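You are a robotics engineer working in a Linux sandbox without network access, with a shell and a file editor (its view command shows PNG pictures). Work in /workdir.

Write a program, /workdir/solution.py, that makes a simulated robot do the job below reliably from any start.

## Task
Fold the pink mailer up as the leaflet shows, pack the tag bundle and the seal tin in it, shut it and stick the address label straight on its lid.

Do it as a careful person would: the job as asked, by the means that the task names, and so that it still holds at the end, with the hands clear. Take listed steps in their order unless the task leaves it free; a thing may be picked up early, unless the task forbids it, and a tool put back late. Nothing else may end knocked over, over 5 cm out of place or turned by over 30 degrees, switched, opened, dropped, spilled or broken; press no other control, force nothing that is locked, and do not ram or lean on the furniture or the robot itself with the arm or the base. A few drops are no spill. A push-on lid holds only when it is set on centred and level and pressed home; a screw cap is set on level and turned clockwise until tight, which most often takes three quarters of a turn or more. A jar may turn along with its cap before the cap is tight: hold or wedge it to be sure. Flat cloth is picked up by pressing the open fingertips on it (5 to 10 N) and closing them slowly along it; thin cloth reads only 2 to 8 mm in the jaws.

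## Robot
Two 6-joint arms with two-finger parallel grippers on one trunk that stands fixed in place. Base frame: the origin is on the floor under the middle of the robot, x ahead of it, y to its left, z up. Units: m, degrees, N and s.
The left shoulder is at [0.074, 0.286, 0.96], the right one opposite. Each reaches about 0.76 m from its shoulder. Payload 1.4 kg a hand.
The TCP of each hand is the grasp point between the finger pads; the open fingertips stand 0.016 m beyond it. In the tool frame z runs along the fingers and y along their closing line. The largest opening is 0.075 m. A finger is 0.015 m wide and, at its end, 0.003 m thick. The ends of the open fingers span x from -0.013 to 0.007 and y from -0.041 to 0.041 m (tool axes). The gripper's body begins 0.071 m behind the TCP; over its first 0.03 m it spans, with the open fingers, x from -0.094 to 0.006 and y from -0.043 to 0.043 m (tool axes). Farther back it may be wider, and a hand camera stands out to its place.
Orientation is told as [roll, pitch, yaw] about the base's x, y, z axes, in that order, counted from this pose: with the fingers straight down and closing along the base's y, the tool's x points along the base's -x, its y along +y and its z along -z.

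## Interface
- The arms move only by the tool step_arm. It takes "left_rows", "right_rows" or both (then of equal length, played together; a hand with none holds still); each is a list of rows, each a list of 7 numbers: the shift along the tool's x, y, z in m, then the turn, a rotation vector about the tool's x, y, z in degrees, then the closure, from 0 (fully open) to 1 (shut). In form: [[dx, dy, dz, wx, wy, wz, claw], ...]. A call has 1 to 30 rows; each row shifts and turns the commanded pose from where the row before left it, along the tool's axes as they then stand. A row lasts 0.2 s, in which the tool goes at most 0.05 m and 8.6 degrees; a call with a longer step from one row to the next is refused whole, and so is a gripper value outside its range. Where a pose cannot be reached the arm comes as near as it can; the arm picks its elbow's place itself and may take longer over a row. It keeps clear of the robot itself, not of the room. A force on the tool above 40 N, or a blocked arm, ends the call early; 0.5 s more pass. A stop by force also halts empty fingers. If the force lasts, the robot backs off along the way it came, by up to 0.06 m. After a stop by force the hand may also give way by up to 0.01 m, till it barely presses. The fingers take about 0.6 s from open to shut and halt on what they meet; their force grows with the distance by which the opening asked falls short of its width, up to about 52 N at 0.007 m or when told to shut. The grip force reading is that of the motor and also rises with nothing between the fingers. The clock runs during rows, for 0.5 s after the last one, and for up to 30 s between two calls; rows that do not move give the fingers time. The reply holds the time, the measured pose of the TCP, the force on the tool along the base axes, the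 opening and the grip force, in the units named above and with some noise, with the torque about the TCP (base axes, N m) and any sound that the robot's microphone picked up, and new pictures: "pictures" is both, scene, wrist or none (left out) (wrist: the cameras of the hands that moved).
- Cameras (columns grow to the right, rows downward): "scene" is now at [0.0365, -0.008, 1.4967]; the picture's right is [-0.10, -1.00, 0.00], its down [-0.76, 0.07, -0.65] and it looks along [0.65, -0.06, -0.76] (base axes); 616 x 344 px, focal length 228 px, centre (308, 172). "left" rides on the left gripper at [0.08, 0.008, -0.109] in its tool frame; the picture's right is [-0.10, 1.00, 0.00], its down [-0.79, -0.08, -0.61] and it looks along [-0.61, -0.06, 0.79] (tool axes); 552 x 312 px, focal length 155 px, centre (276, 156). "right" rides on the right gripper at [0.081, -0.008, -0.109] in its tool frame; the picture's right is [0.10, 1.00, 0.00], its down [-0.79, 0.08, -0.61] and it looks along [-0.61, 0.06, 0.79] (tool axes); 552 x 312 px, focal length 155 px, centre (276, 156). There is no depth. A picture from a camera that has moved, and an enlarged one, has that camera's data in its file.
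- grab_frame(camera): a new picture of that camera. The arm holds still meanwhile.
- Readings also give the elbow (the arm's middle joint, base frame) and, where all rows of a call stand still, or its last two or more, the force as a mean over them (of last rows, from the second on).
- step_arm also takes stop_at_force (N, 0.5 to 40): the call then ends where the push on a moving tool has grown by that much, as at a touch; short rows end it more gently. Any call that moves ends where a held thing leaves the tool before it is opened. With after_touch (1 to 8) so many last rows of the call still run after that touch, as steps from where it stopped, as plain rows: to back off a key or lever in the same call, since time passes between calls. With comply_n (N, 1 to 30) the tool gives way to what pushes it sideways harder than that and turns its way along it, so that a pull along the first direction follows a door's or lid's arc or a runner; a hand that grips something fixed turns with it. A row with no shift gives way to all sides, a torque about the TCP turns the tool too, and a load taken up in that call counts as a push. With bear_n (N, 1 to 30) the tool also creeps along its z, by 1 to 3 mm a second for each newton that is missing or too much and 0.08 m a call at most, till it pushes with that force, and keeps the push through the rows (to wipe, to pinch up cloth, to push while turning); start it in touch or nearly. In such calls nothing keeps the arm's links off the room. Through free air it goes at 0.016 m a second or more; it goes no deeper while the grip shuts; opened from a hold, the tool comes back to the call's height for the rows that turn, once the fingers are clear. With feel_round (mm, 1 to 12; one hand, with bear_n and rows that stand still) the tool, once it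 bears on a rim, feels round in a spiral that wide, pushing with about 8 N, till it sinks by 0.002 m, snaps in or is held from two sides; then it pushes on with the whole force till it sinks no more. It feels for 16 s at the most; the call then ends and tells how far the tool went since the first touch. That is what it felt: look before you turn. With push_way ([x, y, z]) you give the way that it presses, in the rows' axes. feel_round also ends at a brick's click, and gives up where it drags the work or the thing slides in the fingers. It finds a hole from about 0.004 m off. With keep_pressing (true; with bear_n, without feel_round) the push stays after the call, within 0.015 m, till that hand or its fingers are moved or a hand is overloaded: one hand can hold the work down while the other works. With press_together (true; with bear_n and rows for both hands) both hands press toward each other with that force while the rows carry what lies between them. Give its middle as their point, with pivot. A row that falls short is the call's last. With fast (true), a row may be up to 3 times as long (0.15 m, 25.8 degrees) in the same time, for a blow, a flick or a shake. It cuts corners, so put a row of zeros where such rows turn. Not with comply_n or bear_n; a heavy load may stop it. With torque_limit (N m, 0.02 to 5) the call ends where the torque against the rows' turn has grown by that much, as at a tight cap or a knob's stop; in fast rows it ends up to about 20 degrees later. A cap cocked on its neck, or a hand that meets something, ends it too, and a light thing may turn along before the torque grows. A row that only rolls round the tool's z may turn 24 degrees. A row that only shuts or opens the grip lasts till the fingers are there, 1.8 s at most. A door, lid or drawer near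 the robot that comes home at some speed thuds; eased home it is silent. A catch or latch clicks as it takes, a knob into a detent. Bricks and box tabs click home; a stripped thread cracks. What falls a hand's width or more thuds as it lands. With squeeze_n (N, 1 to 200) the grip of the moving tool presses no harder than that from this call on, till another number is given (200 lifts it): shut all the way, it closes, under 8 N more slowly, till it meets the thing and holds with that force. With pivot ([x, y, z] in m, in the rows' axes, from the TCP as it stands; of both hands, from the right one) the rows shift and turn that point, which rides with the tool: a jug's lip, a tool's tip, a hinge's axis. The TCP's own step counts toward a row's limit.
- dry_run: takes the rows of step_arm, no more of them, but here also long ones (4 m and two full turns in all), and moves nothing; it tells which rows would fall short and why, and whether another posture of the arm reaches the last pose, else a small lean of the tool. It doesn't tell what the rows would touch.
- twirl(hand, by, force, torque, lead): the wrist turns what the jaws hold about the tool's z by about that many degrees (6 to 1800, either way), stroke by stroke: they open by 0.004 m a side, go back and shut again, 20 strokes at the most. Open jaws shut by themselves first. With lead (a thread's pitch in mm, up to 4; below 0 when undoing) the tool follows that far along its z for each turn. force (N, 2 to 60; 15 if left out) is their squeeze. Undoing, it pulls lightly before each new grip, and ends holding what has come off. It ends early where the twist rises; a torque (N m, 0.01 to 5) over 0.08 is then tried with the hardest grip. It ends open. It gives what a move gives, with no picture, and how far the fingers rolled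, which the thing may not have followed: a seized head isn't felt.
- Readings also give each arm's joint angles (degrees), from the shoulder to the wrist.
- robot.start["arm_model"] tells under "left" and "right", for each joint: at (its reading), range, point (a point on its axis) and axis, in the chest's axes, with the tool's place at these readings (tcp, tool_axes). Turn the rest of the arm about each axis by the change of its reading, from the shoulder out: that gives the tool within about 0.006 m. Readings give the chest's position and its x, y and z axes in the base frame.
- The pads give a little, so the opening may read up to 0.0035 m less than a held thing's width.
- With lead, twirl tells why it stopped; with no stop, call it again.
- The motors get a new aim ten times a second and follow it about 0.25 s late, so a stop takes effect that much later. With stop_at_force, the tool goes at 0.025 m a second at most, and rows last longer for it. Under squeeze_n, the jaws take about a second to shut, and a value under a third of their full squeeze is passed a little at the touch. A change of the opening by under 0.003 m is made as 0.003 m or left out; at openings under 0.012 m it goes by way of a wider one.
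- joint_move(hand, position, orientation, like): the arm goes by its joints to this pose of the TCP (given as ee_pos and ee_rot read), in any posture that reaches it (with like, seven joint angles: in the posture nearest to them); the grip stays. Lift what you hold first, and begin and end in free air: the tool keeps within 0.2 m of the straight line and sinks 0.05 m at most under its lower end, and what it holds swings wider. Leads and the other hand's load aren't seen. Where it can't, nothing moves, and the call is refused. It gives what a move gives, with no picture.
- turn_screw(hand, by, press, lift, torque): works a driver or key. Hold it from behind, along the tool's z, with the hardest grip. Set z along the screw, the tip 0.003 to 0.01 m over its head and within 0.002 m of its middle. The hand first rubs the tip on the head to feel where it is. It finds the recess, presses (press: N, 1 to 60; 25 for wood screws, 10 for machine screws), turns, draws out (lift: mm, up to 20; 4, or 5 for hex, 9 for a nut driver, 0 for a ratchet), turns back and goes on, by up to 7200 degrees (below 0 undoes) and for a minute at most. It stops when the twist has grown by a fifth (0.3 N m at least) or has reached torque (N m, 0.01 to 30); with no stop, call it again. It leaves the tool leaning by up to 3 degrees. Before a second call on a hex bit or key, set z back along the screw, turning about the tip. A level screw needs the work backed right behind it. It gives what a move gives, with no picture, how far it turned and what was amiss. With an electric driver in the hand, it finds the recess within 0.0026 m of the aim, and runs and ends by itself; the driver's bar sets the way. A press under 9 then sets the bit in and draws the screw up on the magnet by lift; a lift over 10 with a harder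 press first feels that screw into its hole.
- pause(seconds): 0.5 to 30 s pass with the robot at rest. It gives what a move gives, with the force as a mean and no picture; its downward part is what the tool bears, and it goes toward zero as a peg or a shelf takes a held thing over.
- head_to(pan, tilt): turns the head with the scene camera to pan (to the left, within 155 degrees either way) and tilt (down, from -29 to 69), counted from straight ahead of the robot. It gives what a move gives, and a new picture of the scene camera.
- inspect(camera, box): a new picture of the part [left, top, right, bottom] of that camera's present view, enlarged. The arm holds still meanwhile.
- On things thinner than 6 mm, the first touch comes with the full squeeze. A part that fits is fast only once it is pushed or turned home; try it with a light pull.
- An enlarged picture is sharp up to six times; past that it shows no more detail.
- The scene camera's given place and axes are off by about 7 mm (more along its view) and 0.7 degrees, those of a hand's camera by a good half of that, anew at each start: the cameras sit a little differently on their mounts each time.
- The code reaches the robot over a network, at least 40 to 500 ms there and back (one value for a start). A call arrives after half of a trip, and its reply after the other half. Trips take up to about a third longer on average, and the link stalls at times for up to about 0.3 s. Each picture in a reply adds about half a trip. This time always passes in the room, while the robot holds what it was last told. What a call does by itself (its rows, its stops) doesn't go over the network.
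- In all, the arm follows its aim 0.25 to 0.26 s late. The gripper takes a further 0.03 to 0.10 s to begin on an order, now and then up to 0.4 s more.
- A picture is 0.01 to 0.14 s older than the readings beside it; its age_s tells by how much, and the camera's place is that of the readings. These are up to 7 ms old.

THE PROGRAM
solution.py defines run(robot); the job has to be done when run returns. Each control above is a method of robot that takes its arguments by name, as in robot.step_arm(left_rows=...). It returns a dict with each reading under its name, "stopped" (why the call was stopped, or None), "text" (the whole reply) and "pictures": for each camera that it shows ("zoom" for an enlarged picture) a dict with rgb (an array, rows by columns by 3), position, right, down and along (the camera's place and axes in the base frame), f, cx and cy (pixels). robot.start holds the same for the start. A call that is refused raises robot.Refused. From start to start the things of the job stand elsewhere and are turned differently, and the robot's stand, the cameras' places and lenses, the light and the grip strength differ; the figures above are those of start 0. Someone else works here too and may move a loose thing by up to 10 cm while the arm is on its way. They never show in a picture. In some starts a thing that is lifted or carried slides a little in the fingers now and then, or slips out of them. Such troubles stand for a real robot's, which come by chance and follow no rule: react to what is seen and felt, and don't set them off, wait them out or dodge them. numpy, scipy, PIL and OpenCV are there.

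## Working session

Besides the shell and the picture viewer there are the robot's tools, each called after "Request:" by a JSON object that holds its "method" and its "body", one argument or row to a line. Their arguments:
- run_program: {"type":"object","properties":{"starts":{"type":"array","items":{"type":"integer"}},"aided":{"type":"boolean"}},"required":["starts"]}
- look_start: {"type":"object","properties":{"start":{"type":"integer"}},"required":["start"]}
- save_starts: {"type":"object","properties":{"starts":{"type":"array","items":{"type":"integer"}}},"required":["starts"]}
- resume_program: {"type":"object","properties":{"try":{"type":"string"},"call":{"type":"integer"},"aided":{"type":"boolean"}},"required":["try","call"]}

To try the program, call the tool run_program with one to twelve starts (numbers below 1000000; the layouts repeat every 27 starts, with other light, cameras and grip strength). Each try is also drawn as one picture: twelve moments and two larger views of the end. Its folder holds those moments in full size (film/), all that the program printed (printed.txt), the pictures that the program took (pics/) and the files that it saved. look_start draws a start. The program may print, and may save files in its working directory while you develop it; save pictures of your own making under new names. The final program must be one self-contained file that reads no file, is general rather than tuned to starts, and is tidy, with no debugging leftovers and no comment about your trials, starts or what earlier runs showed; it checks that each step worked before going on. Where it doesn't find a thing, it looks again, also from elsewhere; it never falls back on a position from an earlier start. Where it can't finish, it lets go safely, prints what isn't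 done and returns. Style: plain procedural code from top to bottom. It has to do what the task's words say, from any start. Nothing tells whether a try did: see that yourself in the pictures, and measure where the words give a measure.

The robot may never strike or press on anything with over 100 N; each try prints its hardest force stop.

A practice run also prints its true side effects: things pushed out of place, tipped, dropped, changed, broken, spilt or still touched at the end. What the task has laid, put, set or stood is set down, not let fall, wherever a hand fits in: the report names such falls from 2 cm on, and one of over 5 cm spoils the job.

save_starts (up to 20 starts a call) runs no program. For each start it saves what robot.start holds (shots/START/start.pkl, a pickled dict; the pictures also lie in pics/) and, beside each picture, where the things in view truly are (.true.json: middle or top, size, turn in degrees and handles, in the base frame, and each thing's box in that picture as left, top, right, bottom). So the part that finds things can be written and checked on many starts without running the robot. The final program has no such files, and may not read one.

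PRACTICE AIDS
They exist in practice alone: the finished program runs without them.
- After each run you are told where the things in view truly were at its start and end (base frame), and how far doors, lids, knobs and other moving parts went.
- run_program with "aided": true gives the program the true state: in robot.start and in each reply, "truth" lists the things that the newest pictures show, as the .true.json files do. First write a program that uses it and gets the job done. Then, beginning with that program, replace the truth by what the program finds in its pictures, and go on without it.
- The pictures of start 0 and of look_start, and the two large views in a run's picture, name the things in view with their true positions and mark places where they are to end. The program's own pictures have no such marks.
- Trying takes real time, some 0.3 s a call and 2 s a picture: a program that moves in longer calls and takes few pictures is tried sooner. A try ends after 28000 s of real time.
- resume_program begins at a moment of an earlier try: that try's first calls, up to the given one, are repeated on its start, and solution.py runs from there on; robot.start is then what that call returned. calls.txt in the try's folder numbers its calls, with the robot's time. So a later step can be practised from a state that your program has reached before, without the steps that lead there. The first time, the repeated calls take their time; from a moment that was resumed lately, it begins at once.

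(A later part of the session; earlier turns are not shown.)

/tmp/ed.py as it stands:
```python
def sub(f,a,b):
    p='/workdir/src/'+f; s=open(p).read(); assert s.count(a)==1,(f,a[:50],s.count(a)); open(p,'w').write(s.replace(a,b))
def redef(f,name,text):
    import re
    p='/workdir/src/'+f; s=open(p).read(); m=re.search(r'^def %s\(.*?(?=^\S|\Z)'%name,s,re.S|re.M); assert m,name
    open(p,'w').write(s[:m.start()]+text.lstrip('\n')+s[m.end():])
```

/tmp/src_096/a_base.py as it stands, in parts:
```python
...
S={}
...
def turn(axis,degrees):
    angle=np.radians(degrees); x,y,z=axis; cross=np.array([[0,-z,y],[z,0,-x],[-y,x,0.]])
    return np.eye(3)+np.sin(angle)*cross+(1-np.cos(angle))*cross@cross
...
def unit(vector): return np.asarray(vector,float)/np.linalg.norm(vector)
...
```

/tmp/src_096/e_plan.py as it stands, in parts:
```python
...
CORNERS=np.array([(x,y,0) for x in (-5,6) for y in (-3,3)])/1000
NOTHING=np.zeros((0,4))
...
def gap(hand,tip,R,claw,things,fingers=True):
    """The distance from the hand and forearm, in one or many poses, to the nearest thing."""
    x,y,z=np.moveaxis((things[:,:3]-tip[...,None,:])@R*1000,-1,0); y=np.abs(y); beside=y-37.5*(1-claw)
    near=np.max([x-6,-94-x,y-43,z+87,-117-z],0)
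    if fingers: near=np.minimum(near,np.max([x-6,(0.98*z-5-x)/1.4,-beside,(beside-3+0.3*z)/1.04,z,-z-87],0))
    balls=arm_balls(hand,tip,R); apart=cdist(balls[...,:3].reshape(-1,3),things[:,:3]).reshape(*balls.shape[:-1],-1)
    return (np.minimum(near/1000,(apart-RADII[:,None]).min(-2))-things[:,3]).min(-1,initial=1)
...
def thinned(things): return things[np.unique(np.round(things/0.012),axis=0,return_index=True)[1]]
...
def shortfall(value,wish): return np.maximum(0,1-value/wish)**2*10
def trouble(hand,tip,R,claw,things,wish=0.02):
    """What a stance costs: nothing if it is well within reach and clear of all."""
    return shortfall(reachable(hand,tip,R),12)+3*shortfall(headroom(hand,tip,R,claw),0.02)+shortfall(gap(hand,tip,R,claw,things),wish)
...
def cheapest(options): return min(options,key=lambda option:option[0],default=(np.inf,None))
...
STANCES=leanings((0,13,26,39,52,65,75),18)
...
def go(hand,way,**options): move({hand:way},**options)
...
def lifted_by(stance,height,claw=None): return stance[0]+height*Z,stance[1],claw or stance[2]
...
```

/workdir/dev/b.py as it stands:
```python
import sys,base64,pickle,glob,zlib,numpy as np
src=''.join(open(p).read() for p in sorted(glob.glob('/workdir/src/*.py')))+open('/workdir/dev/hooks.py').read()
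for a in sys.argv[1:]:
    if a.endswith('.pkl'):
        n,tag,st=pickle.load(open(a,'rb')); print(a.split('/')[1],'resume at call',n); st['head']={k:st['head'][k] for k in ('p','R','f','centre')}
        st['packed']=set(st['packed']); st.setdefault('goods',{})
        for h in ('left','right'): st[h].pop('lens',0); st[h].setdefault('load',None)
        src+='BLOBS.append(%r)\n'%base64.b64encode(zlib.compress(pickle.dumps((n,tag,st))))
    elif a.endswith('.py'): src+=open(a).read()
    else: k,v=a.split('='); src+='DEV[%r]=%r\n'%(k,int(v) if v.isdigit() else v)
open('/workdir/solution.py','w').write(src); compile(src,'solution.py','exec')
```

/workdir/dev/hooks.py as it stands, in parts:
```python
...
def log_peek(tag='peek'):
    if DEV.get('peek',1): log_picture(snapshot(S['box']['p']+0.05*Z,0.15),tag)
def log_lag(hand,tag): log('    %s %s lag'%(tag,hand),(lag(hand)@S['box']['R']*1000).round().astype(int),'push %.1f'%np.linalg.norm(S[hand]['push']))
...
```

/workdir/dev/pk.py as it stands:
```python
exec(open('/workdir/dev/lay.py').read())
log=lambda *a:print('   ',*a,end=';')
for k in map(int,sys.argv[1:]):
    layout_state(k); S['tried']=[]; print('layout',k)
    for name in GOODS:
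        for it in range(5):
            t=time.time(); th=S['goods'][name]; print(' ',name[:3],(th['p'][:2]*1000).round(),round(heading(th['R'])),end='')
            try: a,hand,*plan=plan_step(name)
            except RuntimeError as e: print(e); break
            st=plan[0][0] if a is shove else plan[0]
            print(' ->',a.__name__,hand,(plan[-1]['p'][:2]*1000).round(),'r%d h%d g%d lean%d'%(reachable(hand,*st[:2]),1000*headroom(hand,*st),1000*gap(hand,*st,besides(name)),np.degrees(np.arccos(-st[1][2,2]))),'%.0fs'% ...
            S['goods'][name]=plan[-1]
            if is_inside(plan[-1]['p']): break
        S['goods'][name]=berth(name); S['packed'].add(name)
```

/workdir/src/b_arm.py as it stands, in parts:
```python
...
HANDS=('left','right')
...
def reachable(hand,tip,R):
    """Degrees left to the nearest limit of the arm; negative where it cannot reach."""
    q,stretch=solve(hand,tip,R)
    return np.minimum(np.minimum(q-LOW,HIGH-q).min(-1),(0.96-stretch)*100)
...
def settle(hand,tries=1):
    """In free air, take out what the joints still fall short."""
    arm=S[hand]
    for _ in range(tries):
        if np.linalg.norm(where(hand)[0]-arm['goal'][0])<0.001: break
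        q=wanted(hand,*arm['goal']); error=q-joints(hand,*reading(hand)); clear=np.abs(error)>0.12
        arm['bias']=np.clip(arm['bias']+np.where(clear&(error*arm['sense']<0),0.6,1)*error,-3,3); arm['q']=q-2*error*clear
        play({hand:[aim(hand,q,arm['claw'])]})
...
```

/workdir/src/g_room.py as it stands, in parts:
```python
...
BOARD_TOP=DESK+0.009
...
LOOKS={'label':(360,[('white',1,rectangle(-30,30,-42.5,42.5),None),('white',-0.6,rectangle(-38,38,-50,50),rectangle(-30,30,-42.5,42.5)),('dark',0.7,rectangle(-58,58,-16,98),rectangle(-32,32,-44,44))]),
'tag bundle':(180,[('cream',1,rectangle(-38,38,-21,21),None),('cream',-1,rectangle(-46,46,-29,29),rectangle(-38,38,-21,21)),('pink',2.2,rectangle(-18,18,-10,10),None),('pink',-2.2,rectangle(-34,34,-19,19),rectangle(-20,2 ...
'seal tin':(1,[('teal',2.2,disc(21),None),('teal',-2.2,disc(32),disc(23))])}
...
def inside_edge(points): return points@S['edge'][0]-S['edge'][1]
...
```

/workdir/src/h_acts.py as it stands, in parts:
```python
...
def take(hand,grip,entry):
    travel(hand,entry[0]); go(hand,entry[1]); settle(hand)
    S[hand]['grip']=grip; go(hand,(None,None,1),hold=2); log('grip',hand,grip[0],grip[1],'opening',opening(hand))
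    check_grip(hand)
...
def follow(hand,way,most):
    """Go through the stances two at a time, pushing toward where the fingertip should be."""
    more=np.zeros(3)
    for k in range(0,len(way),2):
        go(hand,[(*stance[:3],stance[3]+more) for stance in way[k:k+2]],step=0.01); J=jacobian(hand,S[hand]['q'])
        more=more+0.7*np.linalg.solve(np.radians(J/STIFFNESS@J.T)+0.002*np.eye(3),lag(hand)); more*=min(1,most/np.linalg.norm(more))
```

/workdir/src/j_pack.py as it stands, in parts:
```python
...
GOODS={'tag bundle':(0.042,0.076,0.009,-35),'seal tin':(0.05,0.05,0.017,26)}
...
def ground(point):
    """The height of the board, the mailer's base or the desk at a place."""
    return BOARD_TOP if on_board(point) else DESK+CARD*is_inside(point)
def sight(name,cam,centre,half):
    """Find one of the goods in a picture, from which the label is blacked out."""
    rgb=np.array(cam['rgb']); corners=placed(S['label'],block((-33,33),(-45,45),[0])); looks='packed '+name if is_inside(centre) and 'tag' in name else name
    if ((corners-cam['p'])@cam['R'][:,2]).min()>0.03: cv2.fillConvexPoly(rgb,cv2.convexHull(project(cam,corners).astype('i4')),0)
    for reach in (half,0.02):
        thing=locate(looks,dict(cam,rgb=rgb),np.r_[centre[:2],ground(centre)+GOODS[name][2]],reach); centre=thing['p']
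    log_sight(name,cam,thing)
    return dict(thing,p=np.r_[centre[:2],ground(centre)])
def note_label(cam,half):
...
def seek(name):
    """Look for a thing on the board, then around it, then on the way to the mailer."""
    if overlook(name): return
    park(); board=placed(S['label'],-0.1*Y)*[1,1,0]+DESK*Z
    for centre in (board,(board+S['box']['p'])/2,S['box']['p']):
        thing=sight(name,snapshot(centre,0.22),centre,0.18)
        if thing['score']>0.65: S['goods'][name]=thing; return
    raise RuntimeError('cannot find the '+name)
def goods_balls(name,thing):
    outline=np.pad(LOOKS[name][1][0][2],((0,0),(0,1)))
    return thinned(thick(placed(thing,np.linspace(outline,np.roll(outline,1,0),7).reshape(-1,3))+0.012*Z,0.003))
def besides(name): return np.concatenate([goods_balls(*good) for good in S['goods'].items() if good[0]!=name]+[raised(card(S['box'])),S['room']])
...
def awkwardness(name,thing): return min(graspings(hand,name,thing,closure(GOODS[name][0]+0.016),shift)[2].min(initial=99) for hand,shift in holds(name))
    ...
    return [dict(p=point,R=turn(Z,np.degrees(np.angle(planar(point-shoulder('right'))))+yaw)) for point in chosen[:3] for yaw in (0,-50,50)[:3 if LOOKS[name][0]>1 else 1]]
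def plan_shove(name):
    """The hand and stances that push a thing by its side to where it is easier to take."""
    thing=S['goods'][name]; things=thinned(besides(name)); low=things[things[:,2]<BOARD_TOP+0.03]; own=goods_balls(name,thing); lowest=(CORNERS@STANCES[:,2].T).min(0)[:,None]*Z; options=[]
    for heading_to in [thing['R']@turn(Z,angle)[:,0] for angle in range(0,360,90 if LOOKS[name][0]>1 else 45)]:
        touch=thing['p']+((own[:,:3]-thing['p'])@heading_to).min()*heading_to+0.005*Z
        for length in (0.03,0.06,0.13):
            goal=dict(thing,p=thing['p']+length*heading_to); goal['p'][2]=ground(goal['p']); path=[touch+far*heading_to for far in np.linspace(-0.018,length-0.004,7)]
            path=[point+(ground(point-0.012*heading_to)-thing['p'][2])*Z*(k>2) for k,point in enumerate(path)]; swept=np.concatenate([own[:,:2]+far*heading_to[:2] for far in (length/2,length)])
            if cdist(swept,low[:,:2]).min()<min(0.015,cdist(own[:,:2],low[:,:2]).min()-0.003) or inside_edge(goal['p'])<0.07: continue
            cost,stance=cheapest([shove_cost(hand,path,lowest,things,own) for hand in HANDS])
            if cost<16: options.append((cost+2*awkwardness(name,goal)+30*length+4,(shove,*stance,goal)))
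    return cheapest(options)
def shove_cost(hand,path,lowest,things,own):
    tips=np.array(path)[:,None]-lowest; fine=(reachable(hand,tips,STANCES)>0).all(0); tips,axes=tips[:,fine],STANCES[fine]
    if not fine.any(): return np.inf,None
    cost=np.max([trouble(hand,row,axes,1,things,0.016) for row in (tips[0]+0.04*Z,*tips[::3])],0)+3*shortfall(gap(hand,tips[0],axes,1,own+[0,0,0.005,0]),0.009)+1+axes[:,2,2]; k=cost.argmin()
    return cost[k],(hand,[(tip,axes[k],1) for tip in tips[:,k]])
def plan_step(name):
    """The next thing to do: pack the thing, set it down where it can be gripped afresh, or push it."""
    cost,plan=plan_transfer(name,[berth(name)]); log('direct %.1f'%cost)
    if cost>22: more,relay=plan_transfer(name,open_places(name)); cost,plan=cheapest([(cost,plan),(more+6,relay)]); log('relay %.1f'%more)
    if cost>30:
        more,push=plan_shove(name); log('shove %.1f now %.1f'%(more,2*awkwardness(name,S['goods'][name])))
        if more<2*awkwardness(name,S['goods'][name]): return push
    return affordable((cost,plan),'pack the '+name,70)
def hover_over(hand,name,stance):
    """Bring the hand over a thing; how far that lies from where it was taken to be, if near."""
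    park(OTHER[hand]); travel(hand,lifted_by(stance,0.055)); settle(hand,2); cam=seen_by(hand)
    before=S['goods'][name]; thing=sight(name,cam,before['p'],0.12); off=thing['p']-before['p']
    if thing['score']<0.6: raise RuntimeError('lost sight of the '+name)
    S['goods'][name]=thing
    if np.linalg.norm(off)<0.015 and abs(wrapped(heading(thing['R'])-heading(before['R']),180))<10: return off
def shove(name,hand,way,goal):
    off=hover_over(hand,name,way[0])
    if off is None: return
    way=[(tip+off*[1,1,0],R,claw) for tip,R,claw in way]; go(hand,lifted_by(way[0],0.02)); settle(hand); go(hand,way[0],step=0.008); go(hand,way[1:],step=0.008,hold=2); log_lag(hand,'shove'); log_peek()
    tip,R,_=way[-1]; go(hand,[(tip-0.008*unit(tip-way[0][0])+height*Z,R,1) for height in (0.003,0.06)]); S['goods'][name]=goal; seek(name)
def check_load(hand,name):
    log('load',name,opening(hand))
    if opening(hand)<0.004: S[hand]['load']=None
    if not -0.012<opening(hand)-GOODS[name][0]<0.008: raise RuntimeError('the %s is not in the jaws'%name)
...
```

```bash
cd /workdir; cat > /tmp/e.py <<'E'
exec(open('/workdir/dev/ed.py').read())
redef('j_pack.py','plan_shove','''
def plan_shove(name):
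    """The hand and stances that push a thing by its side, or drag it by its top, to where it is easier to take."""
    thing=S['goods'][name]; things=thinned(besides(name)); low=things[things[:,2]<BOARD_TOP+0.03,:2]; own=goods_balls(name,thing); oblong=LOOKS[name][0]>1; options=[]
    for ahead in [thing['R']@turn(Z,angle)[:,0] for angle in range(0,360,45)]:
        half=((own[:,:3]-thing['p'])@ahead).max(); square=np.abs(ahead@thing['R']).max()>0.9
        for length in (0.03,0.06,0.13):
            goal=dict(thing,p=on_ground(thing['p']+length*ahead)); swept=np.concatenate([own[:,:2]+far*ahead[:2] for far in (length/2,length)])
            if cdist(swept,low).min()<min(0.015,cdist(own[:,:2],low).min()-0.003) or inside_edge(goal['p'])<0.07: continue
            behind=[on_ground(thing['p']+(max(far,0)-half-0.012)*ahead)+(min(far,0)+0.012)*ahead+0.005*Z for far in np.linspace(-0.018,length-0.004,7)]
            ways=[(behind,own,0)] if square or not oblong else []
            ways+=[([on_ground(thing['p']+far*ahead)+lead*ahead+0.017*Z for far in np.linspace(0,length,7)],NOTHING,4) for lead in (0,0.6*half*square) if oblong]
            cost,stances=cheapest([plan_slide(hand,*way,things) for hand in HANDS for way in ways])
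            if cost<20: options.append((cost+2*awkwardness(name,goal)+30*length+4,(shove,*stances,goal)))
    return cheapest(options)
''')
redef('j_pack.py','shove_cost','''
def plan_slide(hand,path,beside,force,things):
    """The shut fingertips' way along a path, coming down beside some things and bearing down with force."""
    tips=np.array(path)[:,None]-(CORNERS@STANCES[:,2].T).min(0)[:,None]*Z; fine=(reachable(hand,tips,STANCES)>0).all(0)&(STANCES[:,2,2]<-0.1*force); tips,axes=tips[:,fine],STANCES[fine]
    if not fine.any(): return np.inf,None
    cost=np.max([trouble(hand,row,axes,1,things,0.016) for row in (tips[0]+0.04*Z,*tips[::3])],0)+3*shortfall(gap(hand,tips[0],axes,1,beside+[0,0,0.005,0]),0.009)+1+axes[:,2,2]; k=cost.argmin()
    return cost[k],(hand,[(tip,axes[k],1,-force*Z) for tip in tips[:,k]])
''')
redef('j_pack.py','shove','''
def shove(name,hand,way,goal):
    off=hover_over(hand,name,way[0])
    if off is None: return
    way=[(tip+off*[1,1,0],*rest) for tip,*rest in way]; go(hand,lifted_by(way[0],0.02)); settle(hand); go(hand,[way[0][:3],way[0]],step=0.008,hold=1)
    follow(hand,way[1:]+way[-1:]*2,3); log_lag(hand,'shove'); log_peek(); tip,R,_,push=way[-1]; back=0.008*unit(tip-way[0][0])*(not push.any())
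    go(hand,[(tip-back+height*Z,R,1) for height in (0.004,0.06)]); S['goods'][name]=goal; seek(name)
''')
sub('j_pack.py',"def sight(","def on_ground(point): return np.r_[point[:2],ground(point)]\ndef sight(")
sub('j_pack.py',"np.r_[centre[:2],ground(centre)+GOODS[name][2]],reach)","on_ground(centre)+GOODS[name][2]*Z,reach)")
sub('j_pack.py',"return dict(thing,p=np.r_[centre[:2],ground(centre)])","return dict(thing,p=on_ground(centre))")
sub('j_pack.py',"'pack the '+name,70)","'pack the '+name,90)")
E
python3 /tmp/e.py; sed -i "s/st=plan\[0\]\[0\] if a is shove else plan\[0\]/st=plan[0][0][:3] if a is shove else plan[0]; print(' F%d'%-plan[0][0][3][2] if a is shove else '',end='')/" dev/pk.py; python3 dev/pk.py 4 21 23 24 26
```

```text
layout 4
  tag [ 636. -149.] 81    direct 63.5;    relay 34.5;    shove 8.5 now 31.3; F4 -> shove right [ 627. -208.] r12 h53 g14 lean25 5s
  tag [ 627. -208.] 81    direct 13.8;    pack the tag bundle cost 13.8; -> transfer right [393. 175.] r22 h26 g12 lean45 0s
  sea [ 712. -161.] 81    direct 27.4;    relay 21.4;    pack the seal tin cost 27.4; -> transfer right [397. 114.] r10 h29 g17 lean45 0s
layout 21
  tag [645. -75.] 109    direct 125.9;    relay inf;    shove 86.1 now 118.6; F4 -> shove right [635. -47.] r13 h25 g0 lean51 3s
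  tag [635. -47.] 109    direct 81.3;    relay inf;    shove 38.6 now 70.5; F4 -> shove right [625. -18.] r20 h69 g2 lean39 4s
  tag [625. -18.] 109    direct 33.5;    relay inf;    shove 19.4 now 26.5; F4 -> shove left [599.  -5.] r8 h62 g13 lean39 4s
  tag [599.  -5.] 109    direct 17.5;    pack the tag bundle cost 17.5; -> transfer left [393. 175.] r17 h45 g5 lean37 0s
  sea [718. -50.] 109    direct 185.0;    relay 178.8;    shove 61.2 now 175.3; F0 -> shove right [ 738. -107.] r7 h38 g6 lean51 1s
  sea [ 738. -107.] 109    direct 54.0;    relay 47.8;    shove 173.6 now 44.3;    pack the seal tin cost 53.8; -> transfer right [ 510. -410.] r2 h9 g12 lean53 1s
  sea [ 510. -410.] -14    direct 4.1;    pack the seal tin cost 4.1; -> transfer right [397. 114.] r68 h51 g129 lean22 0s
layout 23
  tag [ 588. -210.] 122    direct 33.4;    relay 10.6;    pack the tag bundle cost 16.6; -> transfer right [390. -50.] r20 h16 g11 lean37 2s
  tag [390. -50.] -13    direct 3.0;    pack the tag bundle cost 3.0; -> transfer left [393. 175.] r50 h47 g20 lean15 1s
  sea [ 653. -169.] 122    direct 7.5;    pack the seal tin cost 7.5; -> transfer right [397. 114.] r22 h42 g20 lean37 0s
layout 24
  tag [ 670. -143.] 163    direct 33.1;    relay 22.7;    pack the tag bundle cost 28.7; -> transfer right [540. -80.] r12 h28 g7 lean45 1s
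  tag [540. -80.] 25    direct 3.1;    pack the tag bundle cost 3.1; -> transfer right [393. 175.] r62 h52 g42 lean29 0s
  sea [693. -69.] 163    direct 36.9;    relay 30.7;    shove 19.6 now 27.2; F0 -> shove right [684. -98.] r17 h15 g11 lean65 2s
  sea [684. -98.] 163    direct 15.3;    pack the seal tin cost 15.3; -> transfer right [397. 114.] r15 h26 g11 lean45 0s
layout 26
  tag [ 648. -276.] 87    direct 97.6;    relay 85.0;    shove 45.9 now 81.4; F4 -> shove right [ 646. -306.] r35 h33 g13 lean51 4s
  tag [ 646. -306.] 87    direct 72.9;    relay 43.0;    shove 27.6 now 40.4; F4 -> shove right [ 624. -326.] r34 h33 g15 lean51 4s
  tag [ 624. -326.] 87    direct 55.9;    relay 25.9;    shove 19.7 now 22.3; F4 -> shove right [ 617. -456.] r27 h38 g19 lean39 4s
  tag [ 617. -456.] 87    direct 35.0;    relay 15.0;    pack the tag bundle cost 21.0; -> transfer right [420. -80.] r14 h18 g9 lean24 1s
  tag [420. -80.] -19    direct 3.0;    pack the tag bundle cost 3.0; -> transfer left [393. 175.] r28 h47 g39 lean15 1s
  sea [ 725. -280.] 87    direct 36.9;    relay 30.7;    shove 23.8 now 27.2; F0 -> shove right [ 722. -340.] r9 h37 g12 lean39 2s
  sea [ 722. -340.] 87    direct 23.9;    relay 17.9;    pack the seal tin cost 23.9; -> transfer right [397. 114.] r11 h26 g11 lean45 1s
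```

```bash
cd /workdir; ls dev; cat > dev/names.py <<'E'
import ast,builtins,sys,symtable
src=open(sys.argv[1] if len(sys.argv)>1 else '/workdir/solution.py').read(); top=symtable.symtable(src,'s','exec')
defined={s.get_name() for s in top.get_symbols() if s.is_assigned() or s.is_imported() or s.is_namespace()}|set(dir(builtins)); used=set()
def walk(t):
    for s in t.get_symbols():
        if s.is_referenced() and (s.is_global() or t is top):
            used.add(s.get_name())
            if s.get_name() not in defined: print('undefined',s.get_name(),'in',t.get_name())
    for c in t.get_children(): walk(c)
walk(top); print('unused',sorted(n for n in defined-used-set(dir(builtins))))
E
python3 dev/b.py once=0; python3 dev/names.py
```

```text
acts.py
acts_old.py
acts_old2.py
b.py
bench.py
build.py
cal1.py
cal2.py
cal3.py
core.py
devtools.py
e1.py
e10.py
e11.py
e12.py
e13.py
e14.py
e15.py
e16.py
e17.py
e18.py
e19.py
e2.py
e20.py
e21.py
e22.py
e23.py
e24.py
e25.py
e26.py
e27.py
e28.py
e29.py
e3.py
e30.py
e31.py
e32.py
e33.py
e34.py
e35.py
e36.py
e37.py
e38.py
e39.py
e4.py
e40.py
e41.py
e42.py
e43.py
e44.py
e45.py
e46.py
e47.py
e48.py
e49.py
e5.py
e6.py
e7.py
e8.py
e9.py
ears.py
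ed.py
f.sh
hooks.py
lab0.py
lay.py
lib0.py
lid.py
mont.py
o.py
off.py
pk.py
plan.py
plan_old.py
pn.py
s.sh
sides.py
tags.py
topdown.py
v.sh
vis.py
vis0.py
x0.py
unused ['_', 'os', 'panel_points', 'run', 'sys']
```

Request:
{"method": "run_program", "body": {
  "starts": [56,58,61,65,66,67,69,71,75,76,78,80],
  "aided": true
}}

```text
start 56: the program ran to its end; ended at 1723 s after 746 calls; force stops 0; side effects: none; picture: runs/097_start56/film.png
truly, at the start (base frame, m): pink mailer middle [0.4, 0.095, 0.751], turned -115.0 degrees; tag bundle middle [0.546, -0.283, 0.768], turned 75.0 degrees; pink mailer inside top [0.404, 0.093, 0.752], turned -115.0 degrees; seal tin middle [0.621, -0.303, 0.767], turned 75.0 degrees; address label middle [0.459, -0.259, 0.834], turned 75.0 degrees; label feeder middle [0.42, -0.248, 0.796], turned 75.0 degrees; pink mailer right front ear middle [0.279, 0.033, 0.751], turned to -0.0 degrees (shut 90.0, open 0.0); pink mailer front wall middle [0.324, 0.131, 0.751], turned to 0.0 degrees (shut 90.0, open 0.0); pink mailer right outer wall middle [0.351, -0.009, 0.751], turned to -0.0 degrees (shut 90.0, open 0.0); swap goods board middle [0.503, -0.271, 0.754], turned 75.0 degrees; pink mailer right wall top middle [0.337, -0.037, 0.751], turned to -0.0 degrees (shut 90.0, open 0.0); pink mailer right inner wall middle [0.324, -0.065, 0.751], turned to 0.0 degrees (shut 90.0, open 0.0); pink mailer left front ear middle [0.372, 0.228, 0.751], turned to -0.0 degrees (shut 90.0, open 0.0); pink mailer right back ear middle [0.429, -0.038, 0.751], turned to 0.0 degrees (shut 90.0, open 0.0); pink mailer back wall middle [0.477, 0.058, 0.751], turned to -0.0 degrees (shut 90.0, open 0.0); pink mailer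 left outer wall middle [0.45, 0.199, 0.751], turned to -0.0 degrees (shut 90.0, open 0.0)
truly, at the end (base frame, m): pink mailer middle [0.42, 0.051, 0.751], turned -150.0 degrees; tag bundle middle [0.451, 0.063, 0.761], turned -62.0 degrees; pink mailer inside top [0.422, 0.047, 0.752], turned -150.0 degrees; seal tin middle [0.405, 0.038, 0.76], turned 76.0 degrees; address label middle [0.403, 0.044, 0.808], turned 31.0 degrees; label feeder middle [0.42, -0.248, 0.796], turned 75.0 degrees; swap goods board middle [0.503, -0.271, 0.754], turned 75.0 degrees
truly, parts that move: pink mailer right front ear turns from 90 (shut) to 0 (open) degrees: -0 at the start, -0 to 150.6 on the way, 89.5 at the end; pink mailer front wall turns from 90 (shut) to 0 (open) degrees: 0 at the start, -5.8 to 91.5 on the way, 89.5 at the end; pink mailer right outer wall turns from 90 (shut) to 0 (open) degrees: -0 at the start, -0 to 90.5 on the way, 89.6 at the end; pink mailer right wall top turns from 90 (shut) to 0 (open) degrees: -0 at the start, -0.2 to 103.9 on the way, 87.7 at the end; pink mailer right inner wall turns from 90 (shut) to 0 (open) degrees: 0 at the start, 0 to 103.7 on the way, 92.1 at the end; pink mailer left front ear turns from 90 (shut) to 0 (open) degrees: -0 at the start, -0 to 147 on the way, 89.5 at the end; pink mailer right back ear turns from 90 (shut) to 0 (open) degrees: 0 at the start, -18.4 to 161.9 on the way, 89.5 at the end; pink mailer back wall turns from 90 (shut) to 0 (open) degrees: -0 at the start, -1.8 to 148.6 on the way, 90.9 at the end

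start 58: the program ran to its end; ended at 1002 s after 477 calls; force stops 0; side effects: none; picture: runs/097_start58/film.png
truly, at the start (base frame, m): pink mailer middle [0.462, 0.206, 0.751], turned -123.0 degrees; tag bundle middle [0.635, -0.149, 0.768], turned 81.0 degrees; pink mailer inside top [0.465, 0.203, 0.752], turned -123.0 degrees; seal tin middle [0.712, -0.161, 0.767], turned 81.0 degrees; address label middle [0.546, -0.135, 0.834], turned 81.0 degrees; pink mailer right front ear middle [0.333, 0.16, 0.751], turned to -0.0 degrees (shut 90.0, open 0.0); pink mailer right outer wall middle [0.399, 0.109, 0.751], turned to -0.0 degrees (shut 90.0, open 0.0); pink mailer right wall top middle [0.382, 0.083, 0.751], turned to -0.0 degrees (shut 90.0, open 0.0); pink mailer right inner wall middle [0.365, 0.057, 0.751], turned to -0.0 degrees (shut 90.0, open 0.0); pink mailer front wall middle [0.391, 0.252, 0.751], turned to 0.0 degrees (shut 90.0, open 0.0); pink mailer right back ear middle [0.473, 0.07, 0.751], turned to 0.0 degrees (shut 90.0, open 0.0); pink mailer back wall middle [0.533, 0.159, 0.751], turned to -0.0 degrees (shut 90.0, open 0.0); pink mailer left front ear middle [0.451, 0.342, 0.751], turned to -0.0 degrees (shut 90.0, open 0.0); pink mailer left outer wall middle [0.524, 0.302, 0.751], turned to -0.0 degrees (shut 90.0, open 0.0); pink mailer right lid wing middle [0.551, 0.03, 0.751], turned to 0.0 degrees (shut 90.0, open 0.0); pink mailer left back ear middle [0.591, 0.251, 0.751], turned to 0.0 degrees (shut 90.0, open 0.0)
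truly, at the end (base frame, m): pink mailer middle [0.416, 0.14, 0.751], turned -86.0 degrees; tag bundle middle [0.635, -0.149, 0.768], turned 81.0 degrees; pink mailer inside top [0.42, 0.14, 0.752], turned -86.0 degrees; seal tin middle [0.712, -0.161, 0.767], turned 81.0 degrees; address label middle [0.546, -0.135, 0.834], turned 81.0 degrees; pink mailer left lid wing middle [0.463, 0.241, 0.866], turned to 15.9 degrees (shut 90.0, open 0.0); pink mailer left wall top middle [0.41, 0.223, 0.809], turned to 91.7 degrees (shut 90.0, open 0.0); pink mailer left front ear middle [0.379, 0.221, 0.778], turned to 89.5 degrees (shut 90.0, open 0.0); pink mailer left outer wall middle [0.41, 0.226, 0.78], turned to 89.6 degrees (shut 90.0, open 0.0); pink mailer left inner wall middle [0.411, 0.221, 0.78], turned to 88.7 degrees (shut 90.0, open 0.0); pink mailer left back ear middle [0.442, 0.225, 0.779], turned to 89.5 degrees (shut 90.0, open 0.0); pink mailer tuck flap middle [0.48, 0.144, 0.944], turned to 0.2 degrees (shut 90.0, open 0.0); pink mailer lid middle [0.475, 0.144, 0.864], turned to -2.6 degrees (shut 90.0, open 0.0); pink mailer front wall middle [0.36, 0.136, 0.78], turned to 89.9 degrees (shut 90.0, open 0.0)
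truly, parts that move: pink mailer right front ear turns from 90 (shut) to 0 (open) degrees: -0 at the start, -0 to 147.9 on the way, 89.5 at the end; pink mailer right outer wall turns from 90 (shut) to 0 (open) degrees: -0 at the start, -0.1 to 90.5 on the way, 89.6 at the end; pink mailer right wall top turns from 90 (shut) to 0 (open) degrees: -0 at the start, -0.2 to 104.3 on the way, 92.2 at the end; pink mailer right inner wall turns from 90 (shut) to 0 (open) degrees: -0 at the start, -0 to 107.7 on the way, 88.2 at the end; pink mailer front wall turns from 90 (shut) to 0 (open) degrees: 0 at the start, -7.9 to 91.8 on the way, 89.9 at the end; pink mailer right back ear turns from 90 (shut) to 0 (open) degrees: 0 at the start, -14.9 to 146.3 on the way, 89.5 at the end; pink mailer back wall turns from 90 (shut) to 0 (open) degrees: -0 at the start, -1.3 to 147.7 on the way, 89.4 at the end; pink mailer left front ear turns from 90 (shut) to 0 (open) degrees: -0 at the start, -0 to 159.4 on the way, 89.5 at the end
While trying to pack the tag bundle: lost sight of the tag bundle.
While trying to pack the tag bundle: lost sight of the tag bundle.
While trying to pack the tag bundle: lost sight of the tag bundle.
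While trying to pack the tag bundle: lost sight of the tag bundle.

start 61: the program ran to its end; ended at 1606 s after 758 calls; force stops 0; side effects: none; picture: runs/097_start61/film.png
truly, at the start (base frame, m): pink mailer middle [0.416, 0.256, 0.751], turned -106.0 degrees; tag bundle middle [0.506, -0.145, 0.768], turned -171.0 degrees; pink mailer inside top [0.419, 0.255, 0.752], turned -106.0 degrees; seal tin middle [0.495, -0.069, 0.767], turned -171.0 degrees; address label middle [0.52, -0.235, 0.834], turned -171.0 degrees; pink mailer right front ear middle [0.305, 0.176, 0.751], turned to -0.0 degrees (shut 90.0, open 0.0); pink mailer right outer wall middle [0.383, 0.145, 0.751], turned to -0.0 degrees (shut 90.0, open 0.0); pink mailer right wall top middle [0.374, 0.115, 0.751], turned to 0.0 degrees (shut 90.0, open 0.0); pink mailer right inner wall middle [0.365, 0.086, 0.751], turned to 0.0 degrees (shut 90.0, open 0.0); pink mailer front wall middle [0.334, 0.28, 0.751], turned to -0.0 degrees (shut 90.0, open 0.0); pink mailer right back ear middle [0.465, 0.128, 0.751], turned to 0.0 degrees (shut 90.0, open 0.0); pink mailer back wall middle [0.497, 0.232, 0.751], turned to -0.0 degrees (shut 90.0, open 0.0); pink mailer left front ear middle [0.366, 0.383, 0.751], turned to -0.0 degrees (shut 90.0, open 0.0); pink mailer left outer wall middle [0.448, 0.366, 0.751], turned to -0.0 degrees (shut 90.0, open 0.0); label feeder middle [0.526, -0.275, 0.796], turned -171.0 degrees; pink mailer right lid wing middle [0.551, 0.112, 0.751], turned to 0.0 degrees (shut 90.0, open 0.0)
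truly, at the end (base frame, m): address label middle [0.364, 0.117, 0.808], turned 173.0 degrees; pink mailer front wall middle [0.39, 0.17, 0.78], turned to 89.4 degrees (shut 90.0, open 0.0); label feeder middle [0.526, -0.275, 0.796], turned -171.0 degrees; pink mailer tuck flap middle [0.39, 0.168, 0.779], turned to 88.4 degrees (shut 90.0, open 0.0); pink mailer right wall top middle [0.301, 0.123, 0.809], turned to 89.2 degrees (shut 90.0, open 0.0); pink mailer right lid wing middle [0.309, 0.123, 0.785], turned to 95.1 degrees (shut 90.0, open 0.0); pink mailer right outer wall middle [0.299, 0.123, 0.78], turned to 89.5 degrees (shut 90.0, open 0.0); pink mailer lid middle [0.384, 0.114, 0.807], turned to 91.1 degrees (shut 90.0, open 0.0)
truly, parts that move: pink mailer right front ear turns from 90 (shut) to 0 (open) degrees: -0 at the start, -0 to 145 on the way, 89.5 at the end; pink mailer right outer wall turns from 90 (shut) to 0 (open) degrees: -0 at the start, -0.2 to 90.5 on the way, 89.5 at the end; pink mailer right wall top turns from 90 (shut) to 0 (open) degrees: 0 at the start, -0.1 to 103.5 on the way, 89.2 at the end; pink mailer right inner wall turns from 90 (shut) to 0 (open) degrees: 0 at the start, 0 to 94.1 on the way, 90 at the end; pink mailer front wall turns from 90 (shut) to 0 (open) degrees: -0 at the start, -7.7 to 91.5 on the way, 89.4 at the end; pink mailer right back ear turns from 90 (shut) to 0 (open) degrees: 0 at the start, -13.9 to 154.6 on the way, 89.5 at the end; pink mailer back wall turns from 90 (shut) to 0 (open) degrees: -0 at the start, -1.3 to 147.3 on the way, 91 at the end; pink mailer left front ear turns from 90 (shut) to 0 (open) degrees: -0 at the start, -0 to 159.1 on the way, 89.5 at the end

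start 65: the program ran to its end; ended at 381 s after 202 calls; force stops 0; side effects: none; picture: runs/097_start65/film.png
truly, at the start (base frame, m): pink mailer middle [0.455, 0.035, 0.751], turned -88.0 degrees; tag bundle middle [0.707, -0.144, 0.769], turned -179.0 degrees; pink mailer inside top [0.459, 0.035, 0.752], turned -88.0 degrees; seal tin middle [0.706, -0.067, 0.769], turned -179.0 degrees; address label middle [0.709, -0.234, 0.835], turned -179.0 degrees; pink mailer left front ear middle [0.368, 0.14, 0.751], turned to -0.0 degrees (shut 90.0, open 0.0); pink mailer front wall middle [0.37, 0.032, 0.751], turned to -0.0 degrees (shut 90.0, open 0.0); pink mailer right front ear middle [0.374, -0.076, 0.751], turned to -0.0 degrees (shut 90.0, open 0.0); pink mailer right inner wall middle [0.459, -0.142, 0.751], turned to 0.0 degrees (shut 90.0, open 0.0); pink mailer left outer wall middle [0.451, 0.15, 0.751], turned to -0.0 degrees (shut 90.0, open 0.0); pink mailer right wall top middle [0.459, -0.112, 0.751], turned to 0.0 degrees (shut 90.0, open 0.0); pink mailer left wall top middle [0.451, 0.181, 0.751], turned to 0.0 degrees (shut 90.0, open 0.0); pink mailer left inner wall middle [0.45, 0.212, 0.751], turned to 0.0 degrees (shut 90.0, open 0.0); pink mailer right outer wall middle [0.458, -0.08, 0.751], turned to 0.0 degrees (shut 90.0, open 0.0); pink mailer left back ear middle [0.535, 0.145, 0.751], turned to -0.0 degrees (shut 90.0, open 0.0); pink mailer back wall middle [0.54, 0.037, 0.751], turned to 0.0 degrees (shut 90.0, open 0.0)
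truly, at the end (base frame, m): pink mailer middle [0.455, 0.035, 0.751], turned -88.0 degrees; tag bundle middle [0.707, -0.144, 0.769], turned -179.0 degrees; pink mailer inside top [0.459, 0.035, 0.752], turned -88.0 degrees; seal tin middle [0.706, -0.067, 0.769], turned -179.0 degrees; address label middle [0.709, -0.234, 0.835], turned -179.0 degrees; pink mailer left inner wall middle [0.45, 0.212, 0.751], turned to 0.0 degrees (shut 90.0, open 0.0); pink mailer left wall top middle [0.451, 0.181, 0.751], turned to 0.0 degrees (shut 90.0, open 0.0); pink mailer left front ear middle [0.368, 0.14, 0.751], turned to -0.0 degrees (shut 90.0, open 0.0)
truly, parts that move: pink mailer left front ear turns from 90 (shut) to 0 (open) degrees: -0 at the start, -0 to -0 on the way, -0 at the end; pink mailer front wall turns from 90 (shut) to 0 (open) degrees: -0 at the start, -0 to -0 on the way, -0 at the end; pink mailer right front ear turns from 90 (shut) to 0 (open) degrees: -0 at the start, -0 to -0 on the way, -0 at the end; pink mailer right inner wall turns from 90 (shut) to 0 (open) degrees: 0 at the start, 0 to 0 on the way, 0 at the end; pink mailer left outer wall turns from 90 (shut) to 0 (open) degrees: -0 at the start, -0 to -0 on the way, -0 at the end; pink mailer right wall top turns from 90 (shut) to 0 (open) degrees: 0 at the start, 0 to 0 on the way, 0 at the end; pink mailer left wall top turns from 90 (shut) to 0 (open) degrees: 0 at the start, 0 to 0 on the way, 0 at the end; pink mailer left inner wall turns from 90 (shut) to 0 (open) degrees: 0 at the start, 0 to 0 on the way, 0 at the end

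start 66: the program ran to its end; ended at 1820 s after 731 calls; force stops 2, the hardest at 40 N; side effects: none; picture: runs/097_start66/film.png
truly, at the start (base frame, m): pink mailer middle [0.377, 0.214, 0.751], turned -128.0 degrees; tag bundle middle [0.427, -0.334, 0.768], turned 19.0 degrees; pink mailer inside top [0.38, 0.212, 0.752], turned -128.0 degrees; seal tin middle [0.451, -0.407, 0.767], turned 19.0 degrees; address label middle [0.398, -0.248, 0.834], turned 19.0 degrees; label feeder middle [0.385, -0.21, 0.796], turned 19.0 degrees; pink mailer right inner wall middle [0.268, 0.074, 0.751], turned to -0.0 degrees (shut 90.0, open 0.0); pink mailer right wall top middle [0.287, 0.098, 0.751], turned to -0.0 degrees (shut 90.0, open 0.0); pink mailer right outer wall middle [0.306, 0.123, 0.751], turned to -0.0 degrees (shut 90.0, open 0.0); swap goods board middle [0.413, -0.291, 0.754], turned 19.0 degrees; pink mailer right front ear middle [0.245, 0.18, 0.751], turned to -0.0 degrees (shut 90.0, open 0.0); pink mailer right back ear middle [0.377, 0.078, 0.751], turned to 0.0 degrees (shut 90.0, open 0.0); pink mailer right lid wing middle [0.451, 0.032, 0.751], turned to 0.0 degrees (shut 90.0, open 0.0); pink mailer front wall middle [0.31, 0.266, 0.751], turned to 0.0 degrees (shut 90.0, open 0.0); pink mailer back wall middle [0.444, 0.162, 0.751], turned to -0.0 degrees (shut 90.0, open 0.0); pink mailer lid middle [0.51, 0.111, 0.751], turned to 0.0 degrees (shut 90.0, open 0.0)
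truly, at the end (base frame, m): pink mailer middle [0.387, 0.117, 0.751], turned -176.0 degrees; pink mailer inside top [0.387, 0.113, 0.752], turned -176.0 degrees; address label middle [0.366, 0.114, 0.808], turned 8.0 degrees; swap goods board middle [0.413, -0.291, 0.754], turned 19.0 degrees; label feeder middle [0.385, -0.21, 0.796], turned 19.0 degrees; pink mailer front wall middle [0.383, 0.173, 0.78], turned to 89.5 degrees (shut 90.0, open 0.0); pink mailer tuck flap middle [0.383, 0.171, 0.779], turned to 88.3 degrees (shut 90.0, open 0.0); pink mailer right front ear middle [0.301, 0.143, 0.779], turned to 89.5 degrees (shut 90.0, open 0.0); pink mailer right wall top middle [0.303, 0.111, 0.809], turned to 89.7 degrees (shut 90.0, open 0.0); desk top right drawer middle [0.462, -0.512, 0.636], slid to 0.0 (shut 0.0, open 0.33); pink mailer lid middle [0.387, 0.116, 0.807], turned to 91.2 degrees (shut 90.0, open 0.0); pink mailer right lid wing middle [0.309, 0.112, 0.785], turned to 88.5 degrees (shut 90.0, open 0.0); pink mailer right inner wall middle [0.306, 0.111, 0.781], turned to 90.1 degrees (shut 90.0, open 0.0); pink mailer right outer wall middle [0.301, 0.111, 0.78], turned to 89.6 degrees (shut 90.0, open 0.0)
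truly, parts that move: pink mailer right inner wall turns from 90 (shut) to 0 (open) degrees: -0 at the start, -0 to 96.2 on the way, 90.1 at the end; pink mailer right wall top turns from 90 (shut) to 0 (open) degrees: -0 at the start, -0.1 to 103.9 on the way, 89.7 at the end; pink mailer right outer wall turns from 90 (shut) to 0 (open) degrees: -0 at the start, -0.2 to 90.5 on the way, 89.6 at the end; pink mailer right front ear turns from 90 (shut) to 0 (open) degrees: -0 at the start, -0 to 152.2 on the way, 89.5 at the end; pink mailer right back ear turns from 90 (shut) to 0 (open) degrees: 0 at the start, -11.7 to 159.2 on the way, 89.5 at the end; pink mailer right lid wing turns from 90 (shut) to 0 (open) degrees: 0 at the start, 0 to 147.4 on the way, 88.5 at the end; pink mailer front wall turns from 90 (shut) to 0 (open) degrees: 0 at the start, -5.6 to 91.8 on the way, 89.5 at the end; pink mailer back wall turns from 90 (shut) to 0 (open) degrees: -0 at the start, -0.9 to 146.1 on the way, 90.9 at the end
While trying to raise the back wall: the arms were stopped: stopped in row 2 (left hand): the force on the tool passed its limit at 40 N (the readings are from after the stop); the commanded pose is now the measured one.
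While trying to stand the back wall up: the arms were stopped: stopped in row 5 (right hand): the force on the tool passed its limit at 40 N (the readings are from after the stop); the commanded pose is now the measured one.

start 67: the program ran to its end; ended at 1537 s after 656 calls; force stops 0; side effects: none; picture: runs/097_start67/film.png
truly, at the start (base frame, m): pink mailer middle [0.398, 0.198, 0.751], turned -128.0 degrees; tag bundle middle [0.602, -0.255, 0.768], turned 5.0 degrees; pink mailer inside top [0.401, 0.195, 0.752], turned -128.0 degrees; seal tin middle [0.609, -0.332, 0.767], turned 5.0 degrees; address label middle [0.594, -0.165, 0.834], turned 5.0 degrees; pink mailer right outer wall middle [0.327, 0.107, 0.751], turned to -0.0 degrees (shut 90.0, open 0.0); pink mailer right wall top middle [0.307, 0.083, 0.751], turned to -0.0 degrees (shut 90.0, open 0.0); pink mailer right inner wall middle [0.288, 0.058, 0.751], turned to 0.0 degrees (shut 90.0, open 0.0); pink mailer right front ear middle [0.265, 0.164, 0.751], turned to -0.0 degrees (shut 90.0, open 0.0); pink mailer right back ear middle [0.397, 0.061, 0.751], turned to 0.0 degrees (shut 90.0, open 0.0); pink mailer front wall middle [0.331, 0.25, 0.751], turned to 0.0 degrees (shut 90.0, open 0.0); pink mailer back wall middle [0.465, 0.145, 0.751], turned to -0.0 degrees (shut 90.0, open 0.0); pink mailer right lid wing middle [0.471, 0.015, 0.751], turned to 0.0 degrees (shut 90.0, open 0.0); pink mailer lid middle [0.53, 0.094, 0.751], turned to -0.0 degrees (shut 90.0, open 0.0); pink mailer left outer wall middle [0.469, 0.288, 0.751], turned to -0.0 degrees (shut 90.0, open 0.0); pink mailer left front ear middle [0.399, 0.334, 0.751], turned to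 -0.0 degrees (shut 90.0, open 0.0)
truly, at the end (base frame, m): pink mailer middle [0.411, 0.138, 0.751], turned -99.0 degrees; tag bundle middle [0.602, -0.255, 0.768], turned 5.0 degrees; pink mailer inside top [0.415, 0.138, 0.752], turned -99.0 degrees; seal tin middle [0.609, -0.332, 0.767], turned 5.0 degrees; address label middle [0.594, -0.165, 0.834], turned 5.0 degrees; pink mailer left wall top middle [0.43, 0.259, 0.799], turned to 30.7 degrees (shut 90.0, open 0.0); pink mailer left front ear middle [0.372, 0.23, 0.788], turned to 88.1 degrees (shut 90.0, open 0.0); pink mailer left inner wall middle [0.426, 0.233, 0.812], turned to 75.0 degrees (shut 90.0, open 0.0); pink mailer left lid wing middle [0.481, 0.219, 0.867], turned to 53.4 degrees (shut 90.0, open 0.0); pink mailer left outer wall middle [0.427, 0.241, 0.774], turned to 51.8 degrees (shut 90.0, open 0.0); pink mailer left back ear middle [0.46, 0.216, 0.782], turned to 86.5 degrees (shut 90.0, open 0.0); pink mailer front wall middle [0.339, 0.15, 0.774], turned to 52.6 degrees (shut 90.0, open 0.0); pink mailer tuck flap middle [0.496, 0.125, 0.942], turned to 0.2 degrees (shut 90.0, open 0.0); pink mailer lid middle [0.483, 0.127, 0.863], turned to -0.1 degrees (shut 90.0, open 0.0)
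truly, parts that move: pink mailer right outer wall turns from 90 (shut) to 0 (open) degrees: -0 at the start, -0.1 to 0.8 on the way, 0.2 at the end; pink mailer right wall top turns from 90 (shut) to 0 (open) degrees: -0 at the start, -0.2 to 0.8 on the way, 0.1 at the end; pink mailer right inner wall turns from 90 (shut) to 0 (open) degrees: 0 at the start, 0 to 0.7 on the way, 0.1 at the end; pink mailer right front ear turns from 90 (shut) to 0 (open) degrees: -0 at the start, -0 to 152.8 on the way, 88.9 at the end; pink mailer right back ear turns from 90 (shut) to 0 (open) degrees: 0 at the start, -15.8 to 147.9 on the way, 70.5 at the end; pink mailer front wall turns from 90 (shut) to 0 (open) degrees: 0 at the start, -9 to 91 on the way, 52.6 at the end; pink mailer back wall turns from 90 (shut) to 0 (open) degrees: -0 at the start, -0.9 to 148 on the way, 81.2 at the end; pink mailer right lid wing turns from 90 (shut) to 0 (open) degrees: 0 at the start, -1.5 to 0 on the way, -1.1 at the end

start 69: the program ran to its end; ended at 1539 s after 672 calls; force stops 0; side effects: none; picture: runs/097_start69/film.png
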